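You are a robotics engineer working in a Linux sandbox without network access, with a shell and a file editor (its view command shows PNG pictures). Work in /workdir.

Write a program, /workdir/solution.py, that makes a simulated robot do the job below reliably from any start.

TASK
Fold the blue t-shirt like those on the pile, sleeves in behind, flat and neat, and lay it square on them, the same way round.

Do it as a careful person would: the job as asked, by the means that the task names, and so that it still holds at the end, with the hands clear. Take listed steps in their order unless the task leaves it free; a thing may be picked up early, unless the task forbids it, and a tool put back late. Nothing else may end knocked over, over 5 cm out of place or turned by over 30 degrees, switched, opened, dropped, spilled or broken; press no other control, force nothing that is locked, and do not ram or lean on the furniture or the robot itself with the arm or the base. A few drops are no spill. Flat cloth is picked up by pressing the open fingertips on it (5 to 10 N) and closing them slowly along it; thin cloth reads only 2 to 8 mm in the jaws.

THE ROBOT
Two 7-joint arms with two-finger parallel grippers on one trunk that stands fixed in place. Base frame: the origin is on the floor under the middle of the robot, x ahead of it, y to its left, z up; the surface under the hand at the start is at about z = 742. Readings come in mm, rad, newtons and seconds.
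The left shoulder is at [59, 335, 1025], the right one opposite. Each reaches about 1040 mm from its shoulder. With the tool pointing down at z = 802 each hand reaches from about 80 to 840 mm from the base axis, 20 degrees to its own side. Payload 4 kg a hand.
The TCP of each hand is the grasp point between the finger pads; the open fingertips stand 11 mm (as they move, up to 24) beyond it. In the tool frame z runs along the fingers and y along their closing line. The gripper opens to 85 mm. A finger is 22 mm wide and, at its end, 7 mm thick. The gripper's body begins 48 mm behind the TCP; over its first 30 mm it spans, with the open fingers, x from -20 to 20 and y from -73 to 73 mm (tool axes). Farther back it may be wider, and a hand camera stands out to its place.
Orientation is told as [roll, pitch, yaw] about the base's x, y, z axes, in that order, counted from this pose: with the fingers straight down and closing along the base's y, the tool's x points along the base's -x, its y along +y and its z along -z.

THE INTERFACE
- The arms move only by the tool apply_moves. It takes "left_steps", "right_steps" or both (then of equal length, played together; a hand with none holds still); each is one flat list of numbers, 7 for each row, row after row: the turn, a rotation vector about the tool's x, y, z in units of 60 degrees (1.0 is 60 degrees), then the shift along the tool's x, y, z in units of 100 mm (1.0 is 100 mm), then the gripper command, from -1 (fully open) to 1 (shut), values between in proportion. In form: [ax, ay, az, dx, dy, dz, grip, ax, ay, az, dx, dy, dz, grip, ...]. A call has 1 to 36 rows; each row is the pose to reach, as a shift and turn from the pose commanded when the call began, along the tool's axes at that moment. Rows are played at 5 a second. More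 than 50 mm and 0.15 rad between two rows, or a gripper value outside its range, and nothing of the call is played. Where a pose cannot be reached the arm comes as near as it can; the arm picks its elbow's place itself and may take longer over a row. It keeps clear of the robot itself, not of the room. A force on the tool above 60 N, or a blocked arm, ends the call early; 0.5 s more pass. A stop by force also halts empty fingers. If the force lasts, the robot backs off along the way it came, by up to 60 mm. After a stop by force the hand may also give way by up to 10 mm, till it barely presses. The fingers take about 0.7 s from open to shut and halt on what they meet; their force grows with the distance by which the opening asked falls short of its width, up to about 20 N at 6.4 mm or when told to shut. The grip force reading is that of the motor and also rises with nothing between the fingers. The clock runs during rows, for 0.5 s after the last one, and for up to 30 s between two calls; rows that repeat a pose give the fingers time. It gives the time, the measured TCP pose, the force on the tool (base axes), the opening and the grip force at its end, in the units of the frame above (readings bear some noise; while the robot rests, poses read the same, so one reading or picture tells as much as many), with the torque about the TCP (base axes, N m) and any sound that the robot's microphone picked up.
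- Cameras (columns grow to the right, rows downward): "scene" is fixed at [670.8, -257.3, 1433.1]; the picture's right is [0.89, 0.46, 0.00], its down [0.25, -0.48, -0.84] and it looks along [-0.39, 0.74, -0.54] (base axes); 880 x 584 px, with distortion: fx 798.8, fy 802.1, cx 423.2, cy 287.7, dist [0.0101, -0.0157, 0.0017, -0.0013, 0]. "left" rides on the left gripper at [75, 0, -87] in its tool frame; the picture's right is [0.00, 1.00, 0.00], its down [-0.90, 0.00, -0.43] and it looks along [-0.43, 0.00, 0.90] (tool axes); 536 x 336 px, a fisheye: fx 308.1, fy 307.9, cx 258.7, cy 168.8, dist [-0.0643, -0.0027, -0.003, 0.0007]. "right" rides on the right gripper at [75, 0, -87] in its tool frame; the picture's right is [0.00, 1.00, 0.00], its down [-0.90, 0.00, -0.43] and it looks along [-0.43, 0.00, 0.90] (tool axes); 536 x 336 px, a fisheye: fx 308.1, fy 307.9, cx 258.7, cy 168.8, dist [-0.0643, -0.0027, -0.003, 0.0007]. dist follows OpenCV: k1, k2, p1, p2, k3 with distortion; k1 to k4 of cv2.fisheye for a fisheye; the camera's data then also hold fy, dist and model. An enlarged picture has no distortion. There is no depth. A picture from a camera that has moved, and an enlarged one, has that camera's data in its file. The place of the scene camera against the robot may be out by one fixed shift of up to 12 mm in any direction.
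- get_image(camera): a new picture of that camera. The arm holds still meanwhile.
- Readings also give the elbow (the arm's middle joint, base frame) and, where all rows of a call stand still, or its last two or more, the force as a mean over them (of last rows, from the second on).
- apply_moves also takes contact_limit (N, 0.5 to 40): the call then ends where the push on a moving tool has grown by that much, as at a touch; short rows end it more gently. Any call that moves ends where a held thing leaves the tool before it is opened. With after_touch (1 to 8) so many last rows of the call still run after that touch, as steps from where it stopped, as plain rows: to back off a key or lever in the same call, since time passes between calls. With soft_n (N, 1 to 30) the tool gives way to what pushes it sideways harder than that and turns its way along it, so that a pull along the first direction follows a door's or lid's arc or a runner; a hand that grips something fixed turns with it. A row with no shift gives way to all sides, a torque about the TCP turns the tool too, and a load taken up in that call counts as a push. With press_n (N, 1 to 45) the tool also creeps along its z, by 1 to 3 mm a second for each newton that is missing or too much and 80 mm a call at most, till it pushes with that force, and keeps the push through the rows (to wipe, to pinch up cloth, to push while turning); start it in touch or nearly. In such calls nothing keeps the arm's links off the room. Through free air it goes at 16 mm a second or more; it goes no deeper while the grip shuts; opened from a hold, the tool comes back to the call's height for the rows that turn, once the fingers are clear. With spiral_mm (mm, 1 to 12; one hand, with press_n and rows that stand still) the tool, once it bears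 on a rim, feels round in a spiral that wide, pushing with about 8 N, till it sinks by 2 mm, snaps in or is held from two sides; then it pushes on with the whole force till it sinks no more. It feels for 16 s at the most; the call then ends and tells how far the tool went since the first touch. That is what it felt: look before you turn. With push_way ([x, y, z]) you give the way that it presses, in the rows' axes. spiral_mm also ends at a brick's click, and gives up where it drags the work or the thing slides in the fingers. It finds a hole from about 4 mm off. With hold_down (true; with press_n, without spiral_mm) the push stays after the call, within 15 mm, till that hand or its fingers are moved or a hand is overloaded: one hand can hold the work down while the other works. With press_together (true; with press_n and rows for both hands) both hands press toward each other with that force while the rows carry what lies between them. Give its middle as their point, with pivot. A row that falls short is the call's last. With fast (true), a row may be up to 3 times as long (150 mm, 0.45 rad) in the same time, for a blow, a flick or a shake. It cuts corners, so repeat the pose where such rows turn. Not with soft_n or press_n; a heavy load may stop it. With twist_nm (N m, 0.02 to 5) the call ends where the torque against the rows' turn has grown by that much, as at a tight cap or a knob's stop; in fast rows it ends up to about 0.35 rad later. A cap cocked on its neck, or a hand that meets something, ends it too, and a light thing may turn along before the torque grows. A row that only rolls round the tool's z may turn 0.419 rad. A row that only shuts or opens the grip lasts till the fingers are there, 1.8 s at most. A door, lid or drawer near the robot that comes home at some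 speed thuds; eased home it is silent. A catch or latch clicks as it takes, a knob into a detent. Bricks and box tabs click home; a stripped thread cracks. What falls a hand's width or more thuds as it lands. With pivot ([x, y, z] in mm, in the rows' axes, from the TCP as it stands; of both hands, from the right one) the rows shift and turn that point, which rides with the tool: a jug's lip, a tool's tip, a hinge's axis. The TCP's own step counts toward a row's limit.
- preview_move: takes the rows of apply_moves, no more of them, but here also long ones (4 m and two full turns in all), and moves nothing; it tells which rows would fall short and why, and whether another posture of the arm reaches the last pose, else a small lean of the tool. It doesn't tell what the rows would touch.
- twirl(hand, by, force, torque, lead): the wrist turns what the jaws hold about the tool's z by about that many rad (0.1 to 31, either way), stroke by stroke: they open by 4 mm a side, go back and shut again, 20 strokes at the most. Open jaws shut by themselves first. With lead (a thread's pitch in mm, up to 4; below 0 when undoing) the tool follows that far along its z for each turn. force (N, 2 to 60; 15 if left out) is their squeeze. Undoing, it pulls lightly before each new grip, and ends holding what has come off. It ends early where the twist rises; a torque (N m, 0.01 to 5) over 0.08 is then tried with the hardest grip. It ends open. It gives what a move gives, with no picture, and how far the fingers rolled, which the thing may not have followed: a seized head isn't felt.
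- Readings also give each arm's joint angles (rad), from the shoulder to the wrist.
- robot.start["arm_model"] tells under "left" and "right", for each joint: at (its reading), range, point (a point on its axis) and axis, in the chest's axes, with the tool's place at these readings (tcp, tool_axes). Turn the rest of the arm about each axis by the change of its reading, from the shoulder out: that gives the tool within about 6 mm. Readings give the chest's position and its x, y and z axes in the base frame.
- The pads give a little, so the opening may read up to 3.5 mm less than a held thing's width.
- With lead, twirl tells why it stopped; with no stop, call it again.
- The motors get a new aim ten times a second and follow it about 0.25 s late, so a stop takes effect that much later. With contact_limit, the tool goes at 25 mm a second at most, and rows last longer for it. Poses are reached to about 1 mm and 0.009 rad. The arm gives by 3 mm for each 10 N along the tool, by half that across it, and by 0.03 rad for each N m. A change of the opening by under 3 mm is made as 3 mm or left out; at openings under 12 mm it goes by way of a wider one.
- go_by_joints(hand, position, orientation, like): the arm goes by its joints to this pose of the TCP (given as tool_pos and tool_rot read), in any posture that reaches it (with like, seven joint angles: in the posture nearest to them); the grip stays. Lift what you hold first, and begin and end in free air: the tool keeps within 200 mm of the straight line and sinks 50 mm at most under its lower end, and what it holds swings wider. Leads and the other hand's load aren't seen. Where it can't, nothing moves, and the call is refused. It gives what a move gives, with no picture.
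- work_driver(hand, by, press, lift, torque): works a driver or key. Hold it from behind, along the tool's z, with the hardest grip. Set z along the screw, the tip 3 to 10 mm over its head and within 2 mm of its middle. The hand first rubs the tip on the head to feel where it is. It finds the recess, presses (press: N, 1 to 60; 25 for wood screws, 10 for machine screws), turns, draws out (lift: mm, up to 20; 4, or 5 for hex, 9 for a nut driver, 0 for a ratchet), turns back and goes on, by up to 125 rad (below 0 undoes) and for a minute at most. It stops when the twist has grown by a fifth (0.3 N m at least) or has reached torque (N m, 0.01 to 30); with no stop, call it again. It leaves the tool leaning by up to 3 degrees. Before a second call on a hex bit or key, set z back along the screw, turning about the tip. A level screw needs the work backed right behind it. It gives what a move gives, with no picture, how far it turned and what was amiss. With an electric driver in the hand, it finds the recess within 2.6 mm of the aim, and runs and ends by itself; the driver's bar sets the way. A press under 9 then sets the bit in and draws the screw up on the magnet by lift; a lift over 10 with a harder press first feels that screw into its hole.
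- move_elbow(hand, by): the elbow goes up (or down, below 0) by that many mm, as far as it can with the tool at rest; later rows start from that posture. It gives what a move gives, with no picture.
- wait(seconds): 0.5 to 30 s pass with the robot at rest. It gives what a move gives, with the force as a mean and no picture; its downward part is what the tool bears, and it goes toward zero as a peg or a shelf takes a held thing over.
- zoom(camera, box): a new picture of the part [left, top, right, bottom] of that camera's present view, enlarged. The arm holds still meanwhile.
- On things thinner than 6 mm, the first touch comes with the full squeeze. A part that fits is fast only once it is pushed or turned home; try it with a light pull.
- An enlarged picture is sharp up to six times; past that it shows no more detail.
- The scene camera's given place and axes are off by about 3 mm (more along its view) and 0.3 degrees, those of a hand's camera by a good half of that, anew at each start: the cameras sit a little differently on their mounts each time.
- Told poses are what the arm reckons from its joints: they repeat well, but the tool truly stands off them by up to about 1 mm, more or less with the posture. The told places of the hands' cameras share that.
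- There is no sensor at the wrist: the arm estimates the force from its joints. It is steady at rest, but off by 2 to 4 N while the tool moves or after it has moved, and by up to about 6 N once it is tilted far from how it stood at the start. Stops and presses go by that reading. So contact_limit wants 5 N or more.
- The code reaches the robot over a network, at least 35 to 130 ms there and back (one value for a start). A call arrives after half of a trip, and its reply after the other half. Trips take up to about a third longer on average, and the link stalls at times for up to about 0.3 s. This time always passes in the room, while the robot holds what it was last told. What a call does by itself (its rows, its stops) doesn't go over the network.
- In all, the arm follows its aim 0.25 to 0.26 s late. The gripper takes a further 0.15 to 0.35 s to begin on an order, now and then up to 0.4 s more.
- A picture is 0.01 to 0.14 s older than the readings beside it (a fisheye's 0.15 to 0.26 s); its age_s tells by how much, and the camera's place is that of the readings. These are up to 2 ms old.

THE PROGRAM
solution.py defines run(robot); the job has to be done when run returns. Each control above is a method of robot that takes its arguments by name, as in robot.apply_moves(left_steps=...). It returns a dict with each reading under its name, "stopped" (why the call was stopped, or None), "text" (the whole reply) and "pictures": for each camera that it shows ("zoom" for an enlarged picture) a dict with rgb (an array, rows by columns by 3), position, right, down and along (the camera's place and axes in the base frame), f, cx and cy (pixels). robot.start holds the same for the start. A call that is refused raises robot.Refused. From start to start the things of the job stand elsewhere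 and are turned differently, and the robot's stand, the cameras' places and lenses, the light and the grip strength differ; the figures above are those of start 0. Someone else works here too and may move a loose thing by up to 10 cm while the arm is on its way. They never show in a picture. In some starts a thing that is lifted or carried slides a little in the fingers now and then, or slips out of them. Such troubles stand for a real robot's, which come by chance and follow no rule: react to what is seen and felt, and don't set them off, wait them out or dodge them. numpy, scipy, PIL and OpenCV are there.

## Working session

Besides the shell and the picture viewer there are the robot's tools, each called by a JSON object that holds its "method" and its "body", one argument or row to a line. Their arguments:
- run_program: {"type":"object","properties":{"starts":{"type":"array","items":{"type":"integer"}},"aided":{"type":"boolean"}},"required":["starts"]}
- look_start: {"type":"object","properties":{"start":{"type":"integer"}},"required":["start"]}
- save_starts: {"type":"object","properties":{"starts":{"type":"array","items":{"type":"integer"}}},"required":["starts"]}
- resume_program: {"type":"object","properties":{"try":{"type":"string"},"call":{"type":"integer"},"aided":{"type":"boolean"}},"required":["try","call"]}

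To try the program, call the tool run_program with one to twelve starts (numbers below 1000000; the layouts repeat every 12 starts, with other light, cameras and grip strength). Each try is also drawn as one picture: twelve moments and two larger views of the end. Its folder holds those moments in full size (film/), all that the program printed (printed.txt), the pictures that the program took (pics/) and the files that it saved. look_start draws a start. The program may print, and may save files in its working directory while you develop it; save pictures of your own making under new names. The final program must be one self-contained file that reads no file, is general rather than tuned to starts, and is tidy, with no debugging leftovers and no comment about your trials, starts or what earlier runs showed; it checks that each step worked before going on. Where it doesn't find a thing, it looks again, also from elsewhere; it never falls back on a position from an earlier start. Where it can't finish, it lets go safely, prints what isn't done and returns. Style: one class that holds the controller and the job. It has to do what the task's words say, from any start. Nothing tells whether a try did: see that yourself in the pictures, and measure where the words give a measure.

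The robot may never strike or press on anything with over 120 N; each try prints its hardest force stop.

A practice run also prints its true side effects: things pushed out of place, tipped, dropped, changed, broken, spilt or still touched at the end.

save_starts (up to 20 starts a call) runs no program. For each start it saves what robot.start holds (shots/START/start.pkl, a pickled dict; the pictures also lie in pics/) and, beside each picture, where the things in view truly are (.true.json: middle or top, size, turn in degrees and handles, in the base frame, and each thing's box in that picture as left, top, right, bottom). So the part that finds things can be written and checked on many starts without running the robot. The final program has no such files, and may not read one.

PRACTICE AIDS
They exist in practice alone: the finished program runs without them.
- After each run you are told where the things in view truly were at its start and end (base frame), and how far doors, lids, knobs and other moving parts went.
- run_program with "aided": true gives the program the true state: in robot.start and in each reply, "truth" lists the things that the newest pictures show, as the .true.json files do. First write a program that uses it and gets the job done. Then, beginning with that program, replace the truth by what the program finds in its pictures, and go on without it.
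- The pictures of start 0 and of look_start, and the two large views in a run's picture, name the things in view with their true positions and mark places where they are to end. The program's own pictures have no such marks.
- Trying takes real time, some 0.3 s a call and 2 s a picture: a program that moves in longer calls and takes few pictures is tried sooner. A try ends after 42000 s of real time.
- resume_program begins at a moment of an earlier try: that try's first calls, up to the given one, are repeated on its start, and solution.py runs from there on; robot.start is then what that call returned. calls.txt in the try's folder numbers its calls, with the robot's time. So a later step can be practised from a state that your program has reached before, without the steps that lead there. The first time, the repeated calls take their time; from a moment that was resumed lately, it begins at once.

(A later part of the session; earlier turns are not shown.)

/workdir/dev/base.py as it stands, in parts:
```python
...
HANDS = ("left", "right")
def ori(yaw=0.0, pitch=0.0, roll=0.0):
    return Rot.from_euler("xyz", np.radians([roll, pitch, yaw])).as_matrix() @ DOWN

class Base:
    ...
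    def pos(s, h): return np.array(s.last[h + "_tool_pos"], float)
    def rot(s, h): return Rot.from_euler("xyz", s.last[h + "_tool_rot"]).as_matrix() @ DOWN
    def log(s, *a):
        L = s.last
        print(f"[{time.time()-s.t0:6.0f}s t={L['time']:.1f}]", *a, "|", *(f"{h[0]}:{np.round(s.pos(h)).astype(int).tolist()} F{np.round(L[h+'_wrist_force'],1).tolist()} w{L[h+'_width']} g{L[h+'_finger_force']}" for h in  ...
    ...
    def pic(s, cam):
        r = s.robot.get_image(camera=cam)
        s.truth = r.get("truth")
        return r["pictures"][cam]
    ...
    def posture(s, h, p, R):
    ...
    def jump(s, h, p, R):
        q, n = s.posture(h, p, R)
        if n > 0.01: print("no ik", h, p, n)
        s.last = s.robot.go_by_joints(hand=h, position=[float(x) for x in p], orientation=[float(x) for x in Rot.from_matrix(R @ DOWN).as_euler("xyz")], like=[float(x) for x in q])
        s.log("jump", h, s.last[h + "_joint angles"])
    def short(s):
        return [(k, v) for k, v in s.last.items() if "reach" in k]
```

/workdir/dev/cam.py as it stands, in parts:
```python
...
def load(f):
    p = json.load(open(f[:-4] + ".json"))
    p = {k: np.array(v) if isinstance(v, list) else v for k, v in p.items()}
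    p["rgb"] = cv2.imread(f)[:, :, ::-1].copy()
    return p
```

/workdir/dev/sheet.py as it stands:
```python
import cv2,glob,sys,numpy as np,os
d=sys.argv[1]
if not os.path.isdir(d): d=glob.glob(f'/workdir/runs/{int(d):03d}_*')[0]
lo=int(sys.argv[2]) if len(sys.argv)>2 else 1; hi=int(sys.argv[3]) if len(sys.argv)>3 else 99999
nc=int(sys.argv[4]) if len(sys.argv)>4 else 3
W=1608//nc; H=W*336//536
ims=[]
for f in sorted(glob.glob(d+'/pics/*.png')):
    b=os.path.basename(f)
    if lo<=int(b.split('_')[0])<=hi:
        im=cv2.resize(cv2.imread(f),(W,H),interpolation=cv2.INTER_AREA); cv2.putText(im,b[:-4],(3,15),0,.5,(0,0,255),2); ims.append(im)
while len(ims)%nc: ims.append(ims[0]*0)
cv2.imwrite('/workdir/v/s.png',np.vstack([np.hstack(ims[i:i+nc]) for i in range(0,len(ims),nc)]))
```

View /workdir/v/s.png

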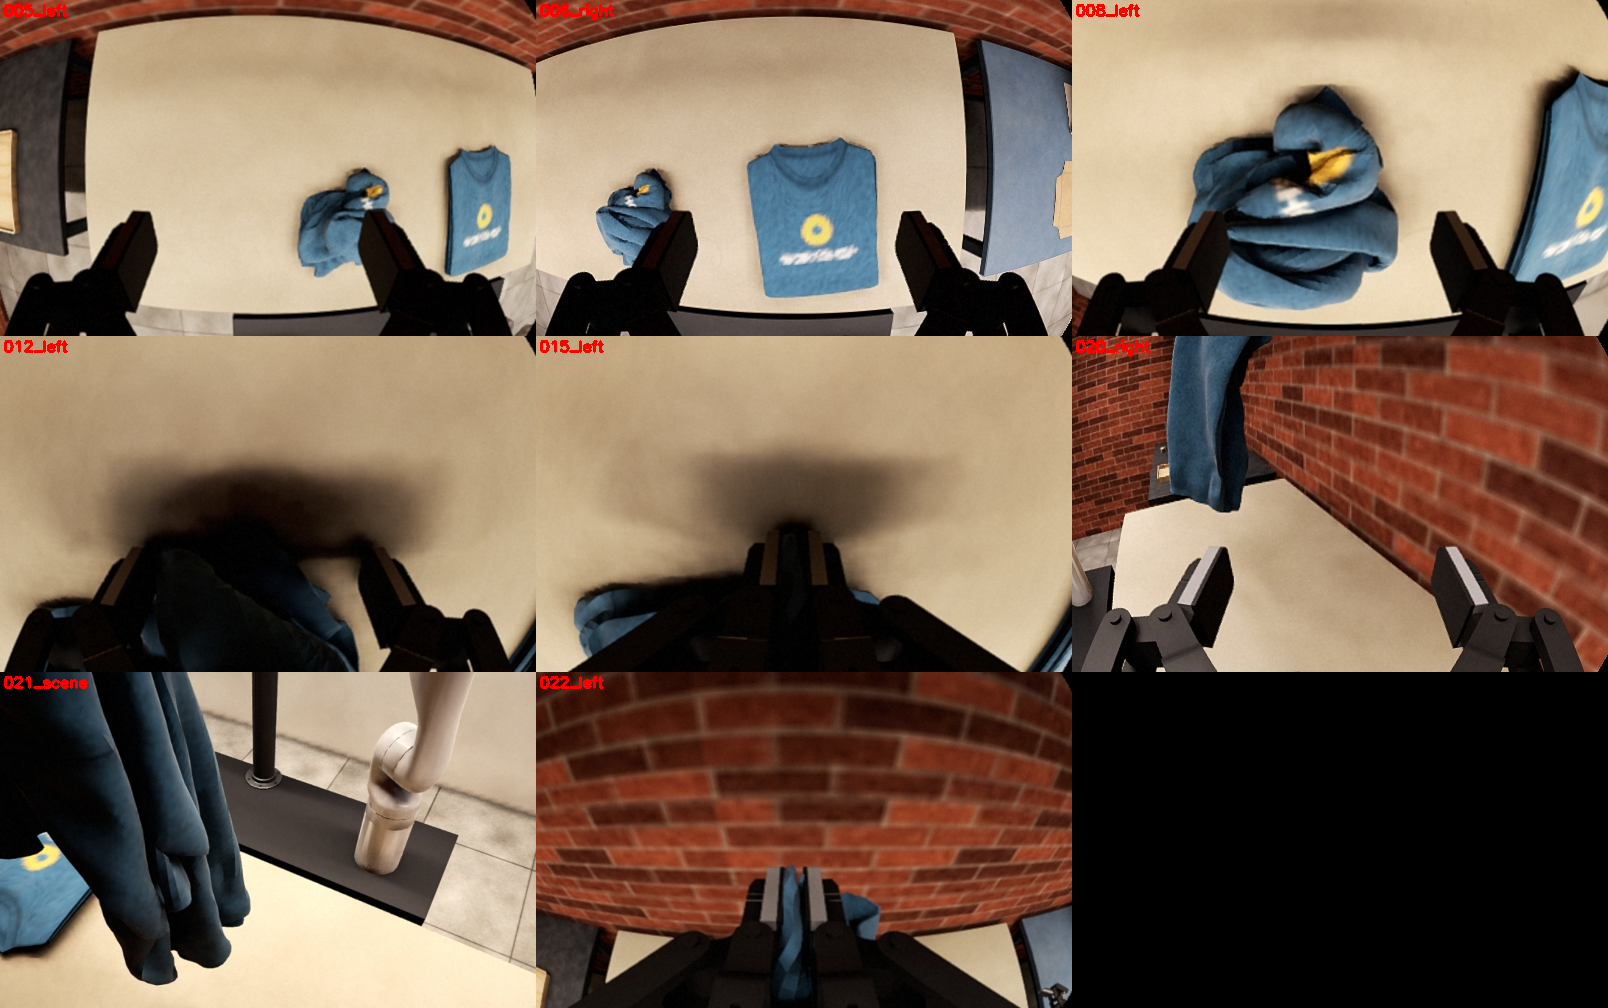

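View /workdir/v/s.png

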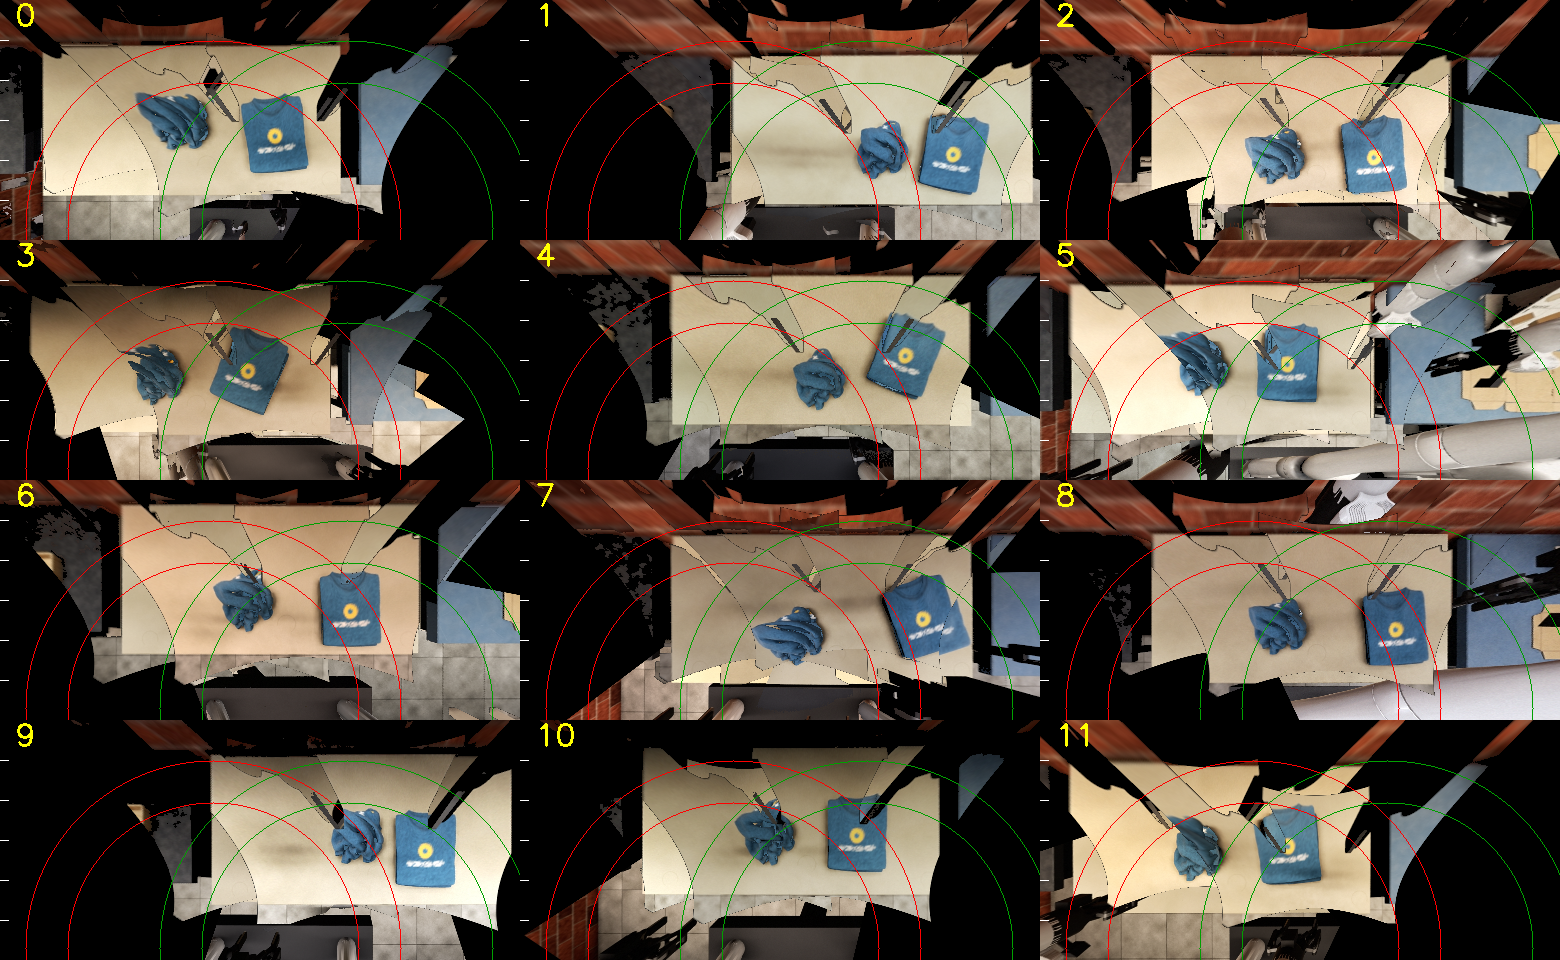

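```bash
cd /workdir
cat > dev/rig.py <<'E'
TABLE = 742.0
SIDE = {"left": 1, "right": -1}
def unit(v):
    v = np.asarray(v, float); return v / (np.linalg.norm(v) + 1e-9)
def ext(w): return 11 + np.sqrt(57.15 ** 2 - (w / 2 - 5) ** 2) - 43.4
def wrap(a): return (a + 180) % 360 - 180
def azim(h, p): return np.degrees(np.arctan2(p[1] - SIDE[h] * 330, p[0] - 60))
def arm_ok(h, p, z, slack=0):
    w = np.asarray(p) - 334 * z - [60, SIDE[h] * 330, 1025]
    d = np.linalg.norm(w)
    if not 290 < d < 715 + slack: return False
    r = np.hypot(w[0], w[1]); a = np.arctan2(w[2], r) - np.arccos((d * d + 314.3 ** 2 - 420.8 ** 2) / (2 * d * 314.3))
    f = np.array([w[0] / r * np.cos(a), w[1] / r * np.cos(a), np.sin(a)])
    return np.arccos(np.clip(f @ z, -1, 1)) < 1.85
def aim(h, p, yaw=None, tilt=0):
    az = azim(h, p); yaw = az if yaw is None else yaw
    ax = np.array([np.sin(np.radians(az)), -np.cos(np.radians(az)), 0])
    for t in np.arange(tilt, 130, 2.0):
        R = Rot.from_rotvec(ax * np.radians(t)).as_matrix() @ ori(yaw + 180)
        if arm_ok(h, p, R[:, 2]): return R
    raise ValueError(("unreachable", h, p))
def aim_flat(h, p, yaw, tilt=0):
    if abs(wrap(yaw - azim(h, p))) > 90: yaw += 180
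    for t in np.arange(tilt, 62, 2.0):
        R = ori(yaw + 180, t)
        if arm_ok(h, p, R[:, 2]): return R
class Rig(Base):
    """positions are of the closed fingertips"""
    def __init__(s, robot):
        super().__init__(robot); s.cmd = {}; s.w = {h: (1 - s.grip[h]) * 42.5 for h in HANDS}
        for h in HANDS: s.sync(h)
    def sync(s, h): s.cmd[h] = (s.pos(h), s.rot(h))
    def tip(s, h): return s.cmd[h][0] + 24.5 * s.cmd[h][1][:, 2]
    def jumpt(s, h, p, R):
        p = np.array(p) - 24.5 * R[:, 2]; s.jump(h, p, R); s.cmd[h] = (p, R)
    def go(s, *legs, speed=400.0, **kw):
        """each leg: dict hand->(tip,R,width), optional n, speed, ease"""
        hs = [h for h in HANDS if any(h in l for l in legs)]
        cur = {h: (s.tip(h), s.cmd[h][1], s.w[h]) for h in hs}
        rows = {h: [] for h in hs}
        for l in legs:
            nxt = {}; T = 0
            for h in hs:
                w = list(l.get(h, ())) + [None] * 3
                nxt[h] = tuple(cur[h][i] if w[i] is None else np.array(w[i], float) for i in range(3))
                T = max(T, np.linalg.norm(nxt[h][0] - cur[h][0]) / l.get("speed", speed), Rot.from_matrix(cur[h][1].T @ nxt[h][1]).magnitude() / 1.1)
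            k = max(l.get("n", 1), int(np.ceil(T * 5 - 0.1)))
            for h in hs:
                a, b = cur[h], nxt[h]; rv = Rot.from_matrix(a[1].T @ b[1]).as_rotvec()
                for j in range(1, k + 1):
                    t = j / k
                    if l.get("ease"): t = t * t * (3 - 2 * t)
                    R = a[1] @ Rot.from_rotvec(rv * t).as_matrix()
                    rows[h].append((a[0] + t * (b[0] - a[0]) - 24.5 * R[:, 2], R, float(a[2] + t * (b[2] - a[2]))))
            cur = nxt
        n = len(rows[hs[0]]); t0 = s.last["time"]
        for i in range(0, n, 36):
            args = dict(kw)
            for h in hs:
                p0, R0 = s.cmd[h]; flat = []; pp, Rp = p0, R0
                for p, R, w in rows[h][i:i + 36]:
                    flat += [*(Rot.from_matrix(R0.T @ R).as_rotvec() / np.radians(60)), *(R0.T @ (p - p0) / 100), np.clip(1 - w / 42.5, -1, 1)]
                    if np.linalg.norm(p - pp) > 49 or Rot.from_matrix(Rp.T @ R).magnitude() > 0.145: args["fast"] = True
                    pp, Rp = p, R
                s.cmd[h] = (p, R); s.w[h] = w
                args[h + "_steps"] = [float(x) for x in flat]
            s.last = s.robot.apply_moves(**args)
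            if s.last["stopped"] or s.short():
                for h in hs: s.sync(h)
                break
        s.log(f"go n={n} dt={s.last['time']-t0:.1f} err", *(np.round(s.pos(h) - s.cmd[h][0], 1) for h in hs))
    def pinch(s, pts, width=45, press=2.0, over=80, rows=6):
        """pts: hand -> (xy, yaw of tool x)"""
        L = [{}, {"speed": 250}, {"n": 2}]; P = {}
        for h, (xy, yaw) in pts.items():
            p = np.array([xy[0], xy[1], TABLE + 1.5 - press]); R = aim_flat(h, p + [0, 0, 30], yaw)
            p[2] += 11 * np.hypot(*R[:2, 2]); P[h] = (p, R)
            q = p + (24.5 - ext(width)) * R[:, 2]
            L[0][h] = (q + [0, 0, over], R, width); L[1][h] = (q + [0, 0, 10],); L[2][h] = (q,)
        s.go(*L)
        L = []
        for i, w in enumerate(list(np.linspace(width, 14, rows)[1:]) + [0] * 4):
            L.append({h: (p + (24.5 - ext(min(width, w + 12))) * R[:, 2] + 0.6 * (i % 2 - .5) * R[:, 0], R, w) for h, (p, R) in P.items()})
        s.go(*L)
    def shirt(s, cam="scene"):
        s.pic(cam)
        t = [t for t in s.truth if t["name"] == "blue t-shirt"]
        if t: print("   truth", t[0]["own_corners"], t[0]["neck"], t[0]["lies_open"], t[0]["top_z"]); return t[0]
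    def look_pose(s, h, xy, z=1300):
        return (np.array([xy[0], xy[1], z]), ori(180, 25))
E
cat > dev/e2.py <<'E'
def run(robot):
    b = Rig(robot)
    print("wall", time.time())
    T = [t for t in robot.start["truth"] if t["name"] == "blue t-shirt"][0]
    c = np.array(T["centre"])
    mode = {421: "drag", 495: "air", 454: "pile"}[int(c[0])]
    b.jumpt("left", *b.look_pose("left", [520, 300])); b.jumpt("right", *b.look_pose("right", [520, -300]))
    b.pic("left"); b.pic("right")
    if mode == "pile":
        P = [t for t in b.truth if t["name"].startswith("folded")]; print(P)
        pc = np.array(P[0]["centre"]); a = np.radians(P[0]["yaw"] + 90); u = np.array([np.cos(a), np.sin(a), 0]); v = np.array([-u[1], u[0], 0])
        r = robot.zoom(camera="right", box=[150, 100, 400, 320])
        R = ori(180 + np.degrees(a))
        b.go({"right": (pc + [0, 0, 30], R, 45)})
        b.go({"right": (pc + [0, 0, -20],)}, speed=200, contact_limit=6)
        for i in range(3): b.go({"right": (b.tip("right") - [0, 0, 1],)})
        b.go({"right": (b.tip("right") + [0, 0, 2], None, 0), "n": 8})
        b.pic("right"); print(b.truth)
        R = ori(180 + np.degrees(a) + 90)
        q = pc + v * 190; q[2] = 746
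        b.go({"right": (pc + [0, 0, 80], None, 85)}, {"right": (q + [0, 0, 90], R)}, {"right": (q,)})
        b.go({"right": (q - v * 80,)}, speed=50, contact_limit=15); b.pic("right"); print(b.truth)
        b.go({"right": (b.tip("right") + v * 15,)}, {"right": (b.tip("right") + [0, 0, 150],)}, {"right": b.look_pose("right", [520, -300])}); b.pic("right"); print(b.truth)
        for sp in (250, 400, 550, 700):
            b.go({"left": ([500, 0, 950], aim("left", [500, 0, 950]))}, speed=sp)
            b.go({"left": ([500, 600, 1300], aim("left", [500, 600, 1300]))}, speed=sp); print(b.last["left_joint angles"])
        print("wall", time.time())
        return
    A = np.array(T["own_corners"][0]); d = unit((c - A)[:2])
    b.pinch({"left": (A[:2] + 8 * d, np.degrees(np.arctan2(d[1], d[0])))}, width=60, over=170)
    def at(h, p, **k): return (p, aim(h, p, **k))
    if mode == "drag":
        b.go({"left": at("left", [420, 0, 1100])}, {"left": at("left", [500, -100, 1520])})
        b.shirt("right")
        b.go({"left": at("left", [500, 100, 1250])}, {"left": at("left", [500, 400, 950]), "right": b.look_pose("right", [560, -150], 1200)})
        T = b.shirt("right"); b.pic("scene")
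        C = np.array(T["own_corners"]); S = C[np.argmin(C[:, 1])]
        b.pinch({"right": (S[:2] + [0, 10], 90)}, width=60)
        b.go({"left": at("left", [600, 320, 1100]), "right": at("right", [600, -320, 1100])}, {"left": at("left", [760, 340, 1300]), "right": at("right", [760, -340, 1300]), "ease": 1})
        b.shirt()
        for y in (355, 370):
            b.go({"left": ([760, y, 1300],), "right": ([760, -y, 1300],)})
        b.shirt()
        b.go({"left": at("left", [620, 355, 1000]), "right": at("right", [620, -355, 1000])}, {"left": at("left", [420, 355, 820]), "right": at("right", [420, -355, 820])}, {"left": at("left", [280, 355, 770]), "right": at("right", [280, -355, 770])})
    else:
        b.go({"left": at("left", [450, 0, 1100])}, {"left": at("left", [600, 50, 1520]), "right": ([380, -230, 1150], ori(180 + 50, 100)), "ease": 1})
        for i in range(3):
            T = b.shirt("right"); b.last = robot.wait(seconds=0.5)
        T = b.shirt("right")
        B = np.array(T["own_corners"][1]); R = aim("right", B, tilt=80)
        b.go({"right": (B - 70 * R[:, 2], R, 70)})
        T = b.shirt("right"); B = np.array(T["own_corners"][1])
        b.go({"right": (B + 25 * R[:, 2], R, 70)}, {"right": (B + 27 * R[:, 2], R, 0)}, {"right": (B + 22 * R[:, 2], R, 0), "n": 4}, speed=200)
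        b.shirt("right")
        b.go({"left": at("left", [780, 180, 1400]), "right": at("right", [780, -180, 1400]), "ease": 1}, speed=300)
        b.shirt("right")
        for y in (195, 210):
            b.go({"left": ([780, y, 1400],), "right": ([780, -y, 1400],)})
        b.shirt()
        b.go({"left": at("left", [800, 300, 1300]), "right": at("right", [800, -100, 1300])}, {"left": at("left", [650, 300, 1000]), "right": at("right", [650, -100, 1000])}, {"left": at("left", [470, 300, 820]), "right": at("right", [470, -100, 820])}, {"left": at("left", [310, 300, 770]), "right": at("right", [310, -100, 770])})
    b.go({h: (b.tip(h) + [0, 0, 3], None, 60) for h in HANDS}, {**{h: (b.tip(h) + [0, 0, 12],) for h in HANDS}, "n": 3}, {h: (b.tip(h) + [0, 0, 120],) for h in HANDS}, {"left": b.look_pose("left", [560, 250]), "right": b.look_pose("right", [560, -100])})
    b.shirt("left"); b.pic("right"); b.pic("scene")
    for i in range(3): b.last = robot.wait(seconds=1); b.log("wait")
    print("wall", time.time())
E
cat dev/kin.py dev/base.py dev/rig.py dev/e2.py > solution.py; cat > dev/mock.py <<'E'
"""kinematic dry run: catches exceptions before spending simulator time"""
import pickle, json, sys, runpy, numpy as np
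from scipy.spatial.transform import Rotation as Rot
D = np.diag([-1., 1, -1])
class M:
    class Refused(Exception): pass
    def __init__(s, i):
        s.start = pickle.load(open(f'/workdir/shots/{i}/start.pkl', 'rb'))
        s.start["truth"] = json.load(open(f'/workdir/shots/{i}/pics/000_right.true.json'))["things"] + json.load(open(f'/workdir/shots/2/pics/000_right.true.json'))["things"][1:]
        s.st = dict(s.start)
    def apply_moves(s, fast=False, **k):
        for h in ("left", "right"):
            if h + "_steps" in k:
                r = np.array(k[h + "_steps"]).reshape(-1, 7); assert len(r) <= 36
                d = np.linalg.norm(np.diff(np.vstack([[0, 0, 0], r[:, 3:6]]), axis=0), axis=1).max(); assert d <= (1.5 if fast else .5), d
                Q = Rot.from_rotvec(np.vstack([[0, 0, 0], r[:, :3]]) * np.pi / 3); d = (Q[:-1].inv() * Q[1:]).magnitude().max(); assert d <= (.45 if fast else .15), d
                R = Rot.from_euler("xyz", s.st[h + "_tool_rot"]).as_matrix() @ D
                s.st[h + "_tool_pos"] = list(s.st[h + "_tool_pos"] + R @ r[-1, 3:6] * 100)
                s.st[h + "_tool_rot"] = list(Rot.from_matrix(R @ Q[-1].as_matrix() @ D).as_euler("xyz"))
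                s.st[h + "_width"] = max(4, (1 - r[-1, 6]) * 42.5)
        s.st["time"] += len(r) * .2 + .6
        return dict(s.st)
    def go_by_joints(s, hand, position, orientation, like=None):
        s.st[hand + "_tool_pos"] = position; s.st[hand + "_tool_rot"] = orientation; return dict(s.st)
    def get_image(s, camera): return dict(s.st)
    def zoom(s, **k): return dict(s.st)
    def wait(s, seconds): s.st["time"] += seconds; return dict(s.st)
for i in sys.argv[1:]: runpy.run_path("/workdir/solution.py")["run"](M(int(i)))
E
python3 dev/mock.py 7 4 8 | cut -c1-60 | grep -B1 wall
```

```text
wall 1798475124.4605129
--
[     0s t=31.2] wait | l:[550, 250, 1322] F[0.0, 0.0, 0.0] 
wall 1798475124.514314
wall 1798475124.5241168
Traceback (most recent call last):
  File "/workdir/dev/mock.py", line 28, in <module>
    for i in sys.argv[1:]: runpy.run_path("/workdir/solution.py")["run"](M(int(i)))
                           ~~~~~~~~~~~~~~~~~~~~~~~~~~~~~~~~~~~~~~~~~~~~~^^^^^^^^^^^
  File "/workdir/solution.py", line 265, in run
    B = np.array(T["own_corners"][1]); R = aim("right", B, tilt=80)
                                           ~~~^^^^^^^^^^^^^^^^^^^^^
  File "/workdir/solution.py", line 146, in aim
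    raise ValueError(("unreachable", h, p))
ValueError: ('unreachable', 'right', array([493., -91., 743.]))
```

```bash
cd /workdir; python3 - <<'E'
s=open('dev/rig.py').read()
s=s.replace('''    raise ValueError(("unreachable", h, p))''','''    print("unreachable", h, p)
    return Rot.from_rotvec(ax * np.radians(tilt)).as_matrix() @ ori(yaw + 180)''').replace("for t in np.arange(tilt, 130, 2.0):","for t in sorted(np.arange(0, 130, 2.0), key=lambda t: abs(t - tilt)):")
open('dev/rig.py','w').write(s)
s=open('dev/e2.py').read()
s=s.replace('"right": ([380, -230, 1150], ori(180 + 50, 100))','"right": ([560, -230, 1200], ori(180 + 70, 85))').replace('[600, 50, 1520]','[640, 80, 1540]')
open('dev/e2.py','w').write(s)
E
cat dev/kin.py dev/base.py dev/rig.py dev/e2.py > solution.py; python3 dev/mock.py 7 4 8 | cut -c1-60 | grep -B1 -E 'wall|unre'; python3 - <<'E'
import runpy,pickle,numpy as np
g=runpy.run_path('solution.py')
class R: start=pickle.load(open('shots/4/start.pkl','rb'))
b=g['Rig'](R)
for p,R_ in (([560,-230,1200],g['ori'](250,85)),([560,-230,1200],g['ori'](250,100))):
    print(b.posture('right',p-24.5*R_[:,2],R_))
E
```

```text
wall 1798475186.6147964
--
[     0s t=31.2] wait | l:[550, 250, 1322] F[0.0, 0.0, 0.0] 
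wall 1798475186.6682048
wall 1798475186.6758668
--
[     0s t=29.7] wait | l:[550, 250, 1322] F[0.0, 0.0, 0.0] 
wall 1798475186.7275102
wall 1798475186.7423923
--
[0.604, 0.435, 1.218, 1.4, -0.407, 1.583, -2.564]
wall 1798475186.7866588
(array([-0.10864851,  0.47887581,  0.57441814,  1.73561909,  1.59210176,
       -1.89248987, -0.94339339]), np.float64(6.481208910107153e-06))
(array([-0.6118097 ,  0.5914056 , -0.16752804,  1.82603499,  1.60650627,
       -1.71314958, -0.7445255 ]), np.float64(0.00023764907885718168))
```

```bash
cd /workdir; sed -i 's/"right": (\[560, -230, 1200\], ori(180 + 70, 85))/"right": ([520, -170, 1150], ori(180 + 55, 80))/' dev/e2.py; cat dev/kin.py dev/base.py dev/rig.py dev/e2.py > solution.py; python3 dev/mock.py 7 4 8 | grep -c wall
```

```text
6
```

{"method": "run_program", "body": {
  "starts": [7,4,8],
  "aided": true
}}

```text
start 7: the program ran to its end; ended at 63 s after 26 calls; force stops 0; side effects: none; picture: runs/004_start7/film.png
truly, at the start (base frame, mm): blue t-shirt middle [421.0, -10.0, 783.0], its own corners (two of the hem, then the upper outer ends) [[287.0, 40.0, 744.0], [422.0, 9.0, 743.0], [332.0, -83.0, 745.0], [356.0, 72.0, 743.0]], the middle of its top edge [561.0, -25.0, 751.0], 13% lying open; folded blue t-shirt middle [518.0, -572.0, 771.0], turned -72.0 degrees; folded blue t-shirt middle [522.0, -581.0, 751.0], turned -74.0 degrees
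truly, at the end (base frame, mm): blue t-shirt middle [415.0, -54.0, 759.0], its own corners (two of the hem, then the upper outer ends) [[386.0, 315.0, 754.0], [406.0, -108.0, 744.0], [388.0, -401.0, 750.0], [352.0, 209.0, 747.0]], the middle of its top edge [456.0, -110.0, 744.0], 26% lying open
4] w2.9 g13.6 r:[550, -149, 1222] F[-0.3, 1.8, -2.8] w85.3 g0.0 None 
   truth [[491.0, 400.0, 957.0], [455.0, 142.0, 744.0], [482.0, -77.0, 743.0], [470.0, 348.0, 870.0]] [525.0, 148.0, 775.0] 0.22 971.0
[   703s t=36.6] go n=12 dt=3.1 err [1.6 0.3 2.5] | l:[500, 400, 974] F[-0.1, 0.0, 0.5] w2.9 g13.3 r:[484, -67, 763] F[1.1, 1.7, 6.3] w61.5 g1.3 None 
[  1029s t=44.3] go n=9 dt=7.7 err [1.5 1.2 3.4] | l:[500, 400, 974] F[-0.1, -0.1, 0.5] w2.9 g13.4 r:[484, -66, 770] F[1.1, 1.8, 6.2] w6.1 g5.2 None 
[  1129s t=47.3] go n=11 dt=3.0 err [-0.  -3.9  0.9] [-0.   3.1 -0.1] | l:[744, 336, 1319] F[0.6, -3.4, -0.3] w3.2 g14.2 r:[744, -337, 1318] F[1.3, 4.3, -3.4] w6.4 g7.2 None 
   truth [[749.0, 337.0, 1302.0], [716.0, -84.0, 1187.0], [754.0, -334.0, 1293.0], [763.0, 285.0, 1220.0]] [725.0, -36.0, 1201.0] 0.19 1329.0
[  1174s t=48.7] go n=1 dt=1.4 err [-0.1 -6.4  1.5] [0.3 5.7 0.8] | l:[744, 348, 1320] F[0.9, -6.0, 0.9] w2.9 g29.6 r:[744, -349, 1319] F[0.7, 7.7, -2.8] w6.7 g8.7 None 
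[  1196s t=49.5] go n=1 dt=0.8 err [ -0.5 -10.5   1.1] [0.2 9.6 0.9] | l:[743, 359, 1319] F[0.7, -10.3, -0.1] w2.9 g29.8 r:[744, -360, 1319] F[3.0, 11.5, -1.7] w7.5 g11.1 None 
   truth [[749.0, 360.0, 1302.0], [721.0, -61.0, 1199.0], [755.0, -357.0, 1295.0], [763.0, 327.0, 1215.0]] [736.0, -29.0, 1184.0] 0.18 1330.0
[  1349s t=53.7] go n=17 dt=4.2 err [0. 0. 0.] [0. 0. 0.] | l:[386, 351, 834] F[1.6, -6.8, -0.8] w2.9 g29.5 r:[385, -351, 834] F[1.1, 6.8, -1.8] w7.2 g8.3 None [('left hand out of reach, approached as far as the arm can', 'row 11 (row 11: joint 4 at its end (1 is at the shoulder); short by 9.0 mm and 0.07 rad)'), ('right hand out of reach, approached as far as the arm can', 'row 11 (row 11: joint 4 at its end (1 is at the shoulder); short by 9.0 mm and 0.07 rad)')]
[  1404s t=57.7] go n=12 dt=4.0 err [ 0.8 -0.2 -2.3] [ 2.8 -2.7 -1.5] | l:[550, 250, 1320] F[1.1, -0.1, 1.1] w60.3 g0.0 r:[552, -103, 1321] F[0.3, 2.3, -1.0] w60.0 g0.1 None 
   truth [[386.0, 315.0, 754.0], [406.0, -108.0, 744.0], [388.0, -401.0, 750.0], [352.0, 209.0, 747.0]] [456.0, -110.0, 744.0] 0.26 795.0
[  1413s t=59.5] wait | l:[550, 250, 1320] F[0.6, -0.2, 1.3] w60.3 g0.0 r:[553, -103, 1320] F[0.2, 2.3, -0.8] w60.0 g0.0 None 
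[  1416s t=61.1] wait | l:[550, 250, 1320] F[0.6, -0.2, 1.3] w60.0 g0.1 r:[553, -103, 1320] F[-0.1, 2.3, -0.9] w60.0 g0.0 None 
[  1419s t=62.6] wait | l:[550, 250, 1320] F[0.6, -0.2, 1.3] w60.0 g0.2 r:[553, -103, 1320] F[0.0, 2.3, -0.9] w60.0 g0.0 None 
wall 1798477051.825025

start 4: the program ran to its end; ended at 61 s after 31 calls; force stops 0; side effects: none; picture: runs/004_start4/film.png
truly, at the start (base frame, mm): blue t-shirt middle [495.0, -110.0, 783.0], its own corners (two of the hem, then the upper outer ends) [[354.0, -84.0, 744.0], [493.0, -91.0, 743.0], [420.0, -198.0, 745.0], [416.0, -41.0, 743.0]], the middle of its top edge [636.0, -101.0, 751.0], 13% lying open
truly, at the end (base frame, mm): blue t-shirt middle [506.0, 47.0, 755.0], its own corners (two of the hem, then the upper outer ends) [[396.0, 322.0, 745.0], [371.0, -96.0, 757.0], [578.0, -142.0, 748.0], [407.0, 244.0, 743.0]], the middle of its top edge [435.0, -88.0, 748.0], 34% lying open
 892.0], [598.0, 81.0, 1478.0]] [652.0, 63.0, 1166.0] 0.07 1577.0
[   616s t=35.4] go n=3 dt=3.4 err [ 0.4 -0.5  0.1] | l:[619, 89, 1548] F[0.9, -0.4, 0.3] w3.6 g44.5 r:[514, 23, 1172] F[-1.9, 1.0, 1.6] w69.8 g0.0 None 
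   truth [[629.0, 84.0, 1531.0], [587.0, 79.0, 1157.0], [667.0, 102.0, 892.0], [599.0, 81.0, 1479.0]] [652.0, 63.0, 1167.0] 0.07 1578.0
[   706s t=38.4] go n=8 dt=3.0 err [ 0.1 -0.8  0.4] | l:[619, 89, 1548] F[-0.6, -1.1, -0.6] w3.6 g44.6 r:[585, 77, 1158] F[-0.1, 0.7, 0.9] w4.7 g20.4 None 
   truth [[629.0, 84.0, 1531.0], [589.0, 80.0, 1160.0], [674.0, 117.0, 892.0], [600.0, 81.0, 1478.0]] [644.0, 83.0, 1166.0] 0.06 1578.0
[   889s t=43.0] go n=7 dt=4.6 err [-0.2 -0.5  0.1] [-0.5  0.5  0.3] | l:[760, 184, 1413] F[1.2, -0.7, -0.2] w3.6 g44.7 r:[759, -184, 1413] F[-0.6, 0.8, -0.7] w5.0 g8.4 None 
   truth [[767.0, 182.0, 1393.0], [765.0, -182.0, 1413.0], [773.0, -146.0, 1105.0], [726.0, 140.0, 1377.0]] [808.0, -185.0, 1378.0] 0.13 1446.0
[   926s t=43.9] go n=1 dt=0.9 err [-1.1 -0.7  0.6] [-0.6  0.9  0.2] | l:[759, 198, 1414] F[1.2, -1.9, -0.2] w3.6 g44.3 r:[759, -198, 1413] F[-0.7, 1.3, 0.2] w5.0 g9.5 None 
[   977s t=45.3] go n=1 dt=1.4 err [-0.4 -1.7  0.7] [-0.6  2.1  1.2] | l:[759, 212, 1414] F[1.6, -5.4, 0.4] w3.6 g45.2 r:[759, -212, 1414] F[-0.6, 4.1, 0.7] w4.3 g44.7 None 
   truth [[767.0, 210.0, 1394.0], [765.0, -210.0, 1414.0], [775.0, -169.0, 1106.0], [745.0, 146.0, 1364.0]] [814.0, -198.0, 1380.0] 0.11 1441.0
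[  1174s t=51.4] go n=19 dt=6.1 err [0. 0. 0.] [0. 0. 0.] | l:[419, 301, 830] F[0.5, -1.1, 0.0] w3.6 g45.1 r:[410, -100, 825] F[0.9, -0.3, 1.3] w4.3 g44.7 None [('left hand out of reach, approached as far as the arm can', 'row 14 (row 14: joint 4 at its end (1 is at the shoulder); short by 24.0 mm and 0.192 rad)')]
[  1234s t=56.3] go n=12 dt=4.9 err [-1.3  0.5 -0.4] [-2.8 -0.1  1.6] | l:[548, 250, 1322] F[1.4, -1.3, -1.1] w59.8 g0.0 r:[547, -100, 1324] F[2.1, -0.2, -0.9] w60.5 g0.1 None 
   truth [[396.0, 322.0, 745.0], [371.0, -96.0, 757.0], [578.0, -142.0, 748.0], [407.0, 244.0, 743.0]] [435.0, -88.0, 748.0] 0.34 790.0
[  1242s t=58.1] wait | l:[548, 250, 1322] F[1.4, -1.4, -1.2] w59.8 g0.1 r:[547, -100, 1324] F[1.8, -0.1, -1.0] w60.5 g0.0 None 
[  1245s t=59.7] wait | l:[548, 250, 1322] F[1.4, -1.5, -1.3] w59.8 g0.1 r:[547, -100, 1324] F[2.0, -0.1, -1.1] w60.5 g0.0 None 
[  1249s t=61.3] wait | l:[548, 250, 1322] F[1.5, -1.4, -1.3] w59.8 g0.0 r:[547, -100, 1324] F[1.9, -0.1, -1.2] w60.5 g0.2 None 
wall 1798476881.4154813

start 8: the program crashed; ended at 16 s after 4 calls; force stops 0; side effects: none; picture: runs/004_start8/film.png
truly, at the start (base frame, mm): blue t-shirt middle [454.0, 178.0, 783.0], its own corners (two of the hem, then the upper outer ends) [[330.0, 250.0, 744.0], [458.0, 197.0, 743.0], [353.0, 121.0, 745.0], [403.0, 271.0, 743.0]], the middle of its top edge [589.0, 139.0, 751.0], 13% lying open
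truly, at the end (base frame, mm): blue t-shirt middle [454.0, 178.0, 783.0], its own corners (two of the hem, then the upper outer ends) [[330.0, 250.0, 744.0], [458.0, 197.0, 743.0], [353.0, 121.0, 745.0], [403.0, 271.0, 743.0]], the middle of its top edge [589.0, 139.0, 751.0], 13% lying open
wall 1798475632.3185065
[    19s t=7.9] jump left [-0.075, 0.126, -0.215, 0.913, 0.086, 1.67, -0.108] | l:[509, 300, 1322] F[-0.7, 0.7, 1.5] w85.3 g0.1 r:[374, -42, 1095] F[0.5, 0.0, 0.1] w85.3 g0.2 None 
[    39s t=15.9] jump right [-0.047, 0.127, -0.18, 0.909, 0.079, 1.677, -0.099] | l:[509, 300, 1322] F[-2.5, 1.1, 0.7] w85.3 g0.2 r:[510, -300, 1322] F[-1.2, -1.6, 0.9] w85.3 g0.0 None 
[]
Traceback (most recent call last):
  File "solution.py", line 227, in run
    pc = np.array(P[0]["centre"]); a = np.radians(P[0]["yaw"] + 90); u = np.array([np.cos(a), np.sin(a), 0]); v = np.array([-u[1], u[0], 0])
                  ~^^^
IndexError: list index out of range
```

```bash
cd /workdir; ls runs; grep wall runs/*/printed.txt
```

```text
002_start2
003_start2
004_start4
004_start7
004_start8
runs/004_start4/printed.txt:wall 1798475632.3596587
runs/004_start4/printed.txt:wall 1798476881.4154813
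runs/004_start7/printed.txt:wall 1798475632.920897
runs/004_start7/printed.txt:wall 1798477051.825025
runs/004_start8/printed.txt:wall 1798475632.3185065
```

```bash
cd /workdir; head -9 runs/004_start7/printed.txt | cut -c1-200; head -16 runs/004_start4/printed.txt | cut -c1-200; python3 dev/sheet.py runs/004_start7 1 999 4; cp v/s.png v/s1.png; python3 dev/sheet.py runs/004_start4 1 999 4
```

```text
wall 1798475632.920897
[    18s t=8.4] jump left [-0.038, 0.124, -0.168, 0.915, 0.075, 1.67, -0.101] | l:[510, 300, 1322] F[1.2, -0.2, -0.3] w85.3 g0.0 r:[474, -267, 1016] F[0.1, -0.2, 0.2] w85.3 g0.0 None 
[    39s t=16.5] jump right [-0.101, 0.133, -0.25, 0.904, 0.091, 1.679, -0.105] | l:[510, 300, 1322] F[0.7, -0.1, 0.4] w85.3 g0.1 r:[510, -300, 1322] F[1.7, -0.2, -1.1] w85.3 g0.0 None 
[    89s t=19.8] go n=13 dt=3.3 err [-0.7 -0.5  2.2] | l:[294, 37, 763] F[1.0, -0.1, 5.9] w60.3 g1.9 r:[510, -300, 1322] F[2.3, -0.3, 0.4] w85.3 g0.1 None 
[   413s t=27.4] go n=9 dt=7.6 err [ 0.4 -0.7  2. ] | l:[295, 37, 768] F[1.4, 1.3, 6.0] w3.2 g13.7 r:[510, -300, 1322] F[2.4, -0.1, 0.2] w85.3 g0.0 None 
[   512s t=30.5] go n=11 dt=3.1 err [-0.3  0.2 -1. ] | l:[484, -84, 1530] F[2.1, -0.2, -1.9] w3.2 g13.6 r:[510, -300, 1322] F[3.1, 0.5, -0.1] w85.3 g0.0 None 
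   truth [[493.0, -93.0, 1516.0], [439.0, -98.0, 1109.0], [546.0, -154.0, 858.0], [457.0, -125.0, 1445.0]] [531.0, -107.0, 1127.0] 0.07 1548.0
[   605s t=33.5] go n=11 dt=3.0 err [-1.2  0.6 -1.4] [0.1 0.6 0.1] | l:[499, 401, 973] F[-0.1, 0.1, 0.4] w2.9 g13.6 r:[550, -149, 1222] F[-0.3, 1.8, -2.8] w85.3 g0.0 None 
   truth [[491.0, 400.0, 957.0], [455.0, 142.0, 744.0], [482.0, -77.0, 743.0], [470.0, 348.0, 870.0]] [525.0, 148.0, 775.0] 0.22 971.0
wall 1798475632.3596587
[    21s t=8.5] jump left [-0.04, 0.126, -0.173, 0.915, 0.079, 1.67, -0.096] | l:[510, 300, 1322] F[0.5, -1.4, -1.0] w85.3 g0.1 r:[407, -214, 1107] F[-1.1, 1.0, -0.3] w85.3 g0.0 None 
[    41s t=16.6] jump right [-0.12, 0.129, -0.274, 0.913, 0.098, 1.67, -0.112] | l:[510, 300, 1322] F[-0.2, -0.7, 0.1] w85.3 g0.0 r:[510, -300, 1322] F[-0.4, 1.0, 1.8] w85.3 g0.1 None 
[   102s t=20.2] go n=14 dt=3.6 err [-0.2 -0.8  2.3] | l:[362, -86, 763] F[0.3, -1.0, 3.9] w60.5 g0.9 r:[510, -300, 1323] F[-0.1, 0.9, -0.9] w85.3 g0.2 None 
[   279s t=23.8] go n=9 dt=3.6 err [ 0.6 -0.4  2. ] | l:[362, -86, 768] F[-0.1, -0.6, 3.9] w3.6 g44.9 r:[510, -300, 1323] F[-0.2, 0.7, -0.9] w85.3 g0.0 None 
[   443s t=28.5] go n=11 dt=4.7 err [ 0.   0.6 -0.2] [-0.5 -0.  -0.3] | l:[619, 90, 1548] F[1.1, -2.7, 0.4] w3.6 g44.8 r:[506, -190, 1154] F[-0.8, -1.0, 1.8] w85.3 g0.0 None 
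   truth [[629.0, 85.0, 1530.0], [594.0, 83.0, 1155.0], [684.0, 103.0, 893.0], [598.0, 82.0, 1478.0]] [659.0, 69.0, 1166.0] 0.07 1578.0
   truth [[629.0, 84.0, 1530.0], [590.0, 80.0, 1156.0], [673.0, 103.0, 892.0], [599.0, 81.0, 1478.0]] [655.0, 64.0, 1166.0] 0.07 1577.0
   truth [[629.0, 84.0, 1530.0], [585.0, 79.0, 1157.0], [662.0, 99.0, 892.0], [598.0, 81.0, 1479.0]] [650.0, 62.0, 1166.0] 0.07 1578.0
   truth [[629.0, 84.0, 1530.0], [587.0, 81.0, 1156.0], [667.0, 101.0, 892.0], [598.0, 81.0, 1478.0]] [652.0, 63.0, 1166.0] 0.07 1577.0
[   616s t=35.4] go n=3 dt=3.4 err [ 0.4 -0.5  0.1] | l:[619, 89, 1548] F[0.9, -0.4, 0.3] w3.6 g44.5 r:[514, 23, 1172] F[-1.9, 1.0, 1.6] w69.8 g0.0 None 
   truth [[629.0, 84.0, 1531.0], [587.0, 79.0, 1157.0], [667.0, 102.0, 892.0], [599.0, 81.0, 1479.0]] [652.0, 63.0, 1167.0] 0.07 1578.0
[   706s t=38.4] go n=8 dt=3.0 err [ 0.1 -0.8  0.4] | l:[619, 89, 1548] F[-0.6, -1.1, -0.6] w3.6 g44.6 r:[585, 77, 1158] F[-0.1, 0.7, 0.9] w4.7 g20.4 None 
   truth [[629.0, 84.0, 1531.0], [589.0, 80.0, 1160.0], [674.0, 117.0, 892.0], [600.0, 81.0, 1478.0]] [644.0, 83.0, 1166.0] 0.06 1578.0
[   889s t=43.0] go n=7 dt=4.6 err [-0.2 -0.5  0.1] [-0.5  0.5  0.3] | l:[760, 184, 1413] F[1.2, -0.7, -0.2] w3.6 g44.7 r:[759, -184, 1413] F[-0.6, 0.8, -0.7] w5.0 g8.4 None 
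   truth [[767.0, 182.0, 1393.0], [765.0, -182.0, 1413.0], [773.0, -146.0, 1105.0], [726.0, 140.0, 1377.0]] [808.0, -185.0, 1378.0] 0.13 1446.0
```

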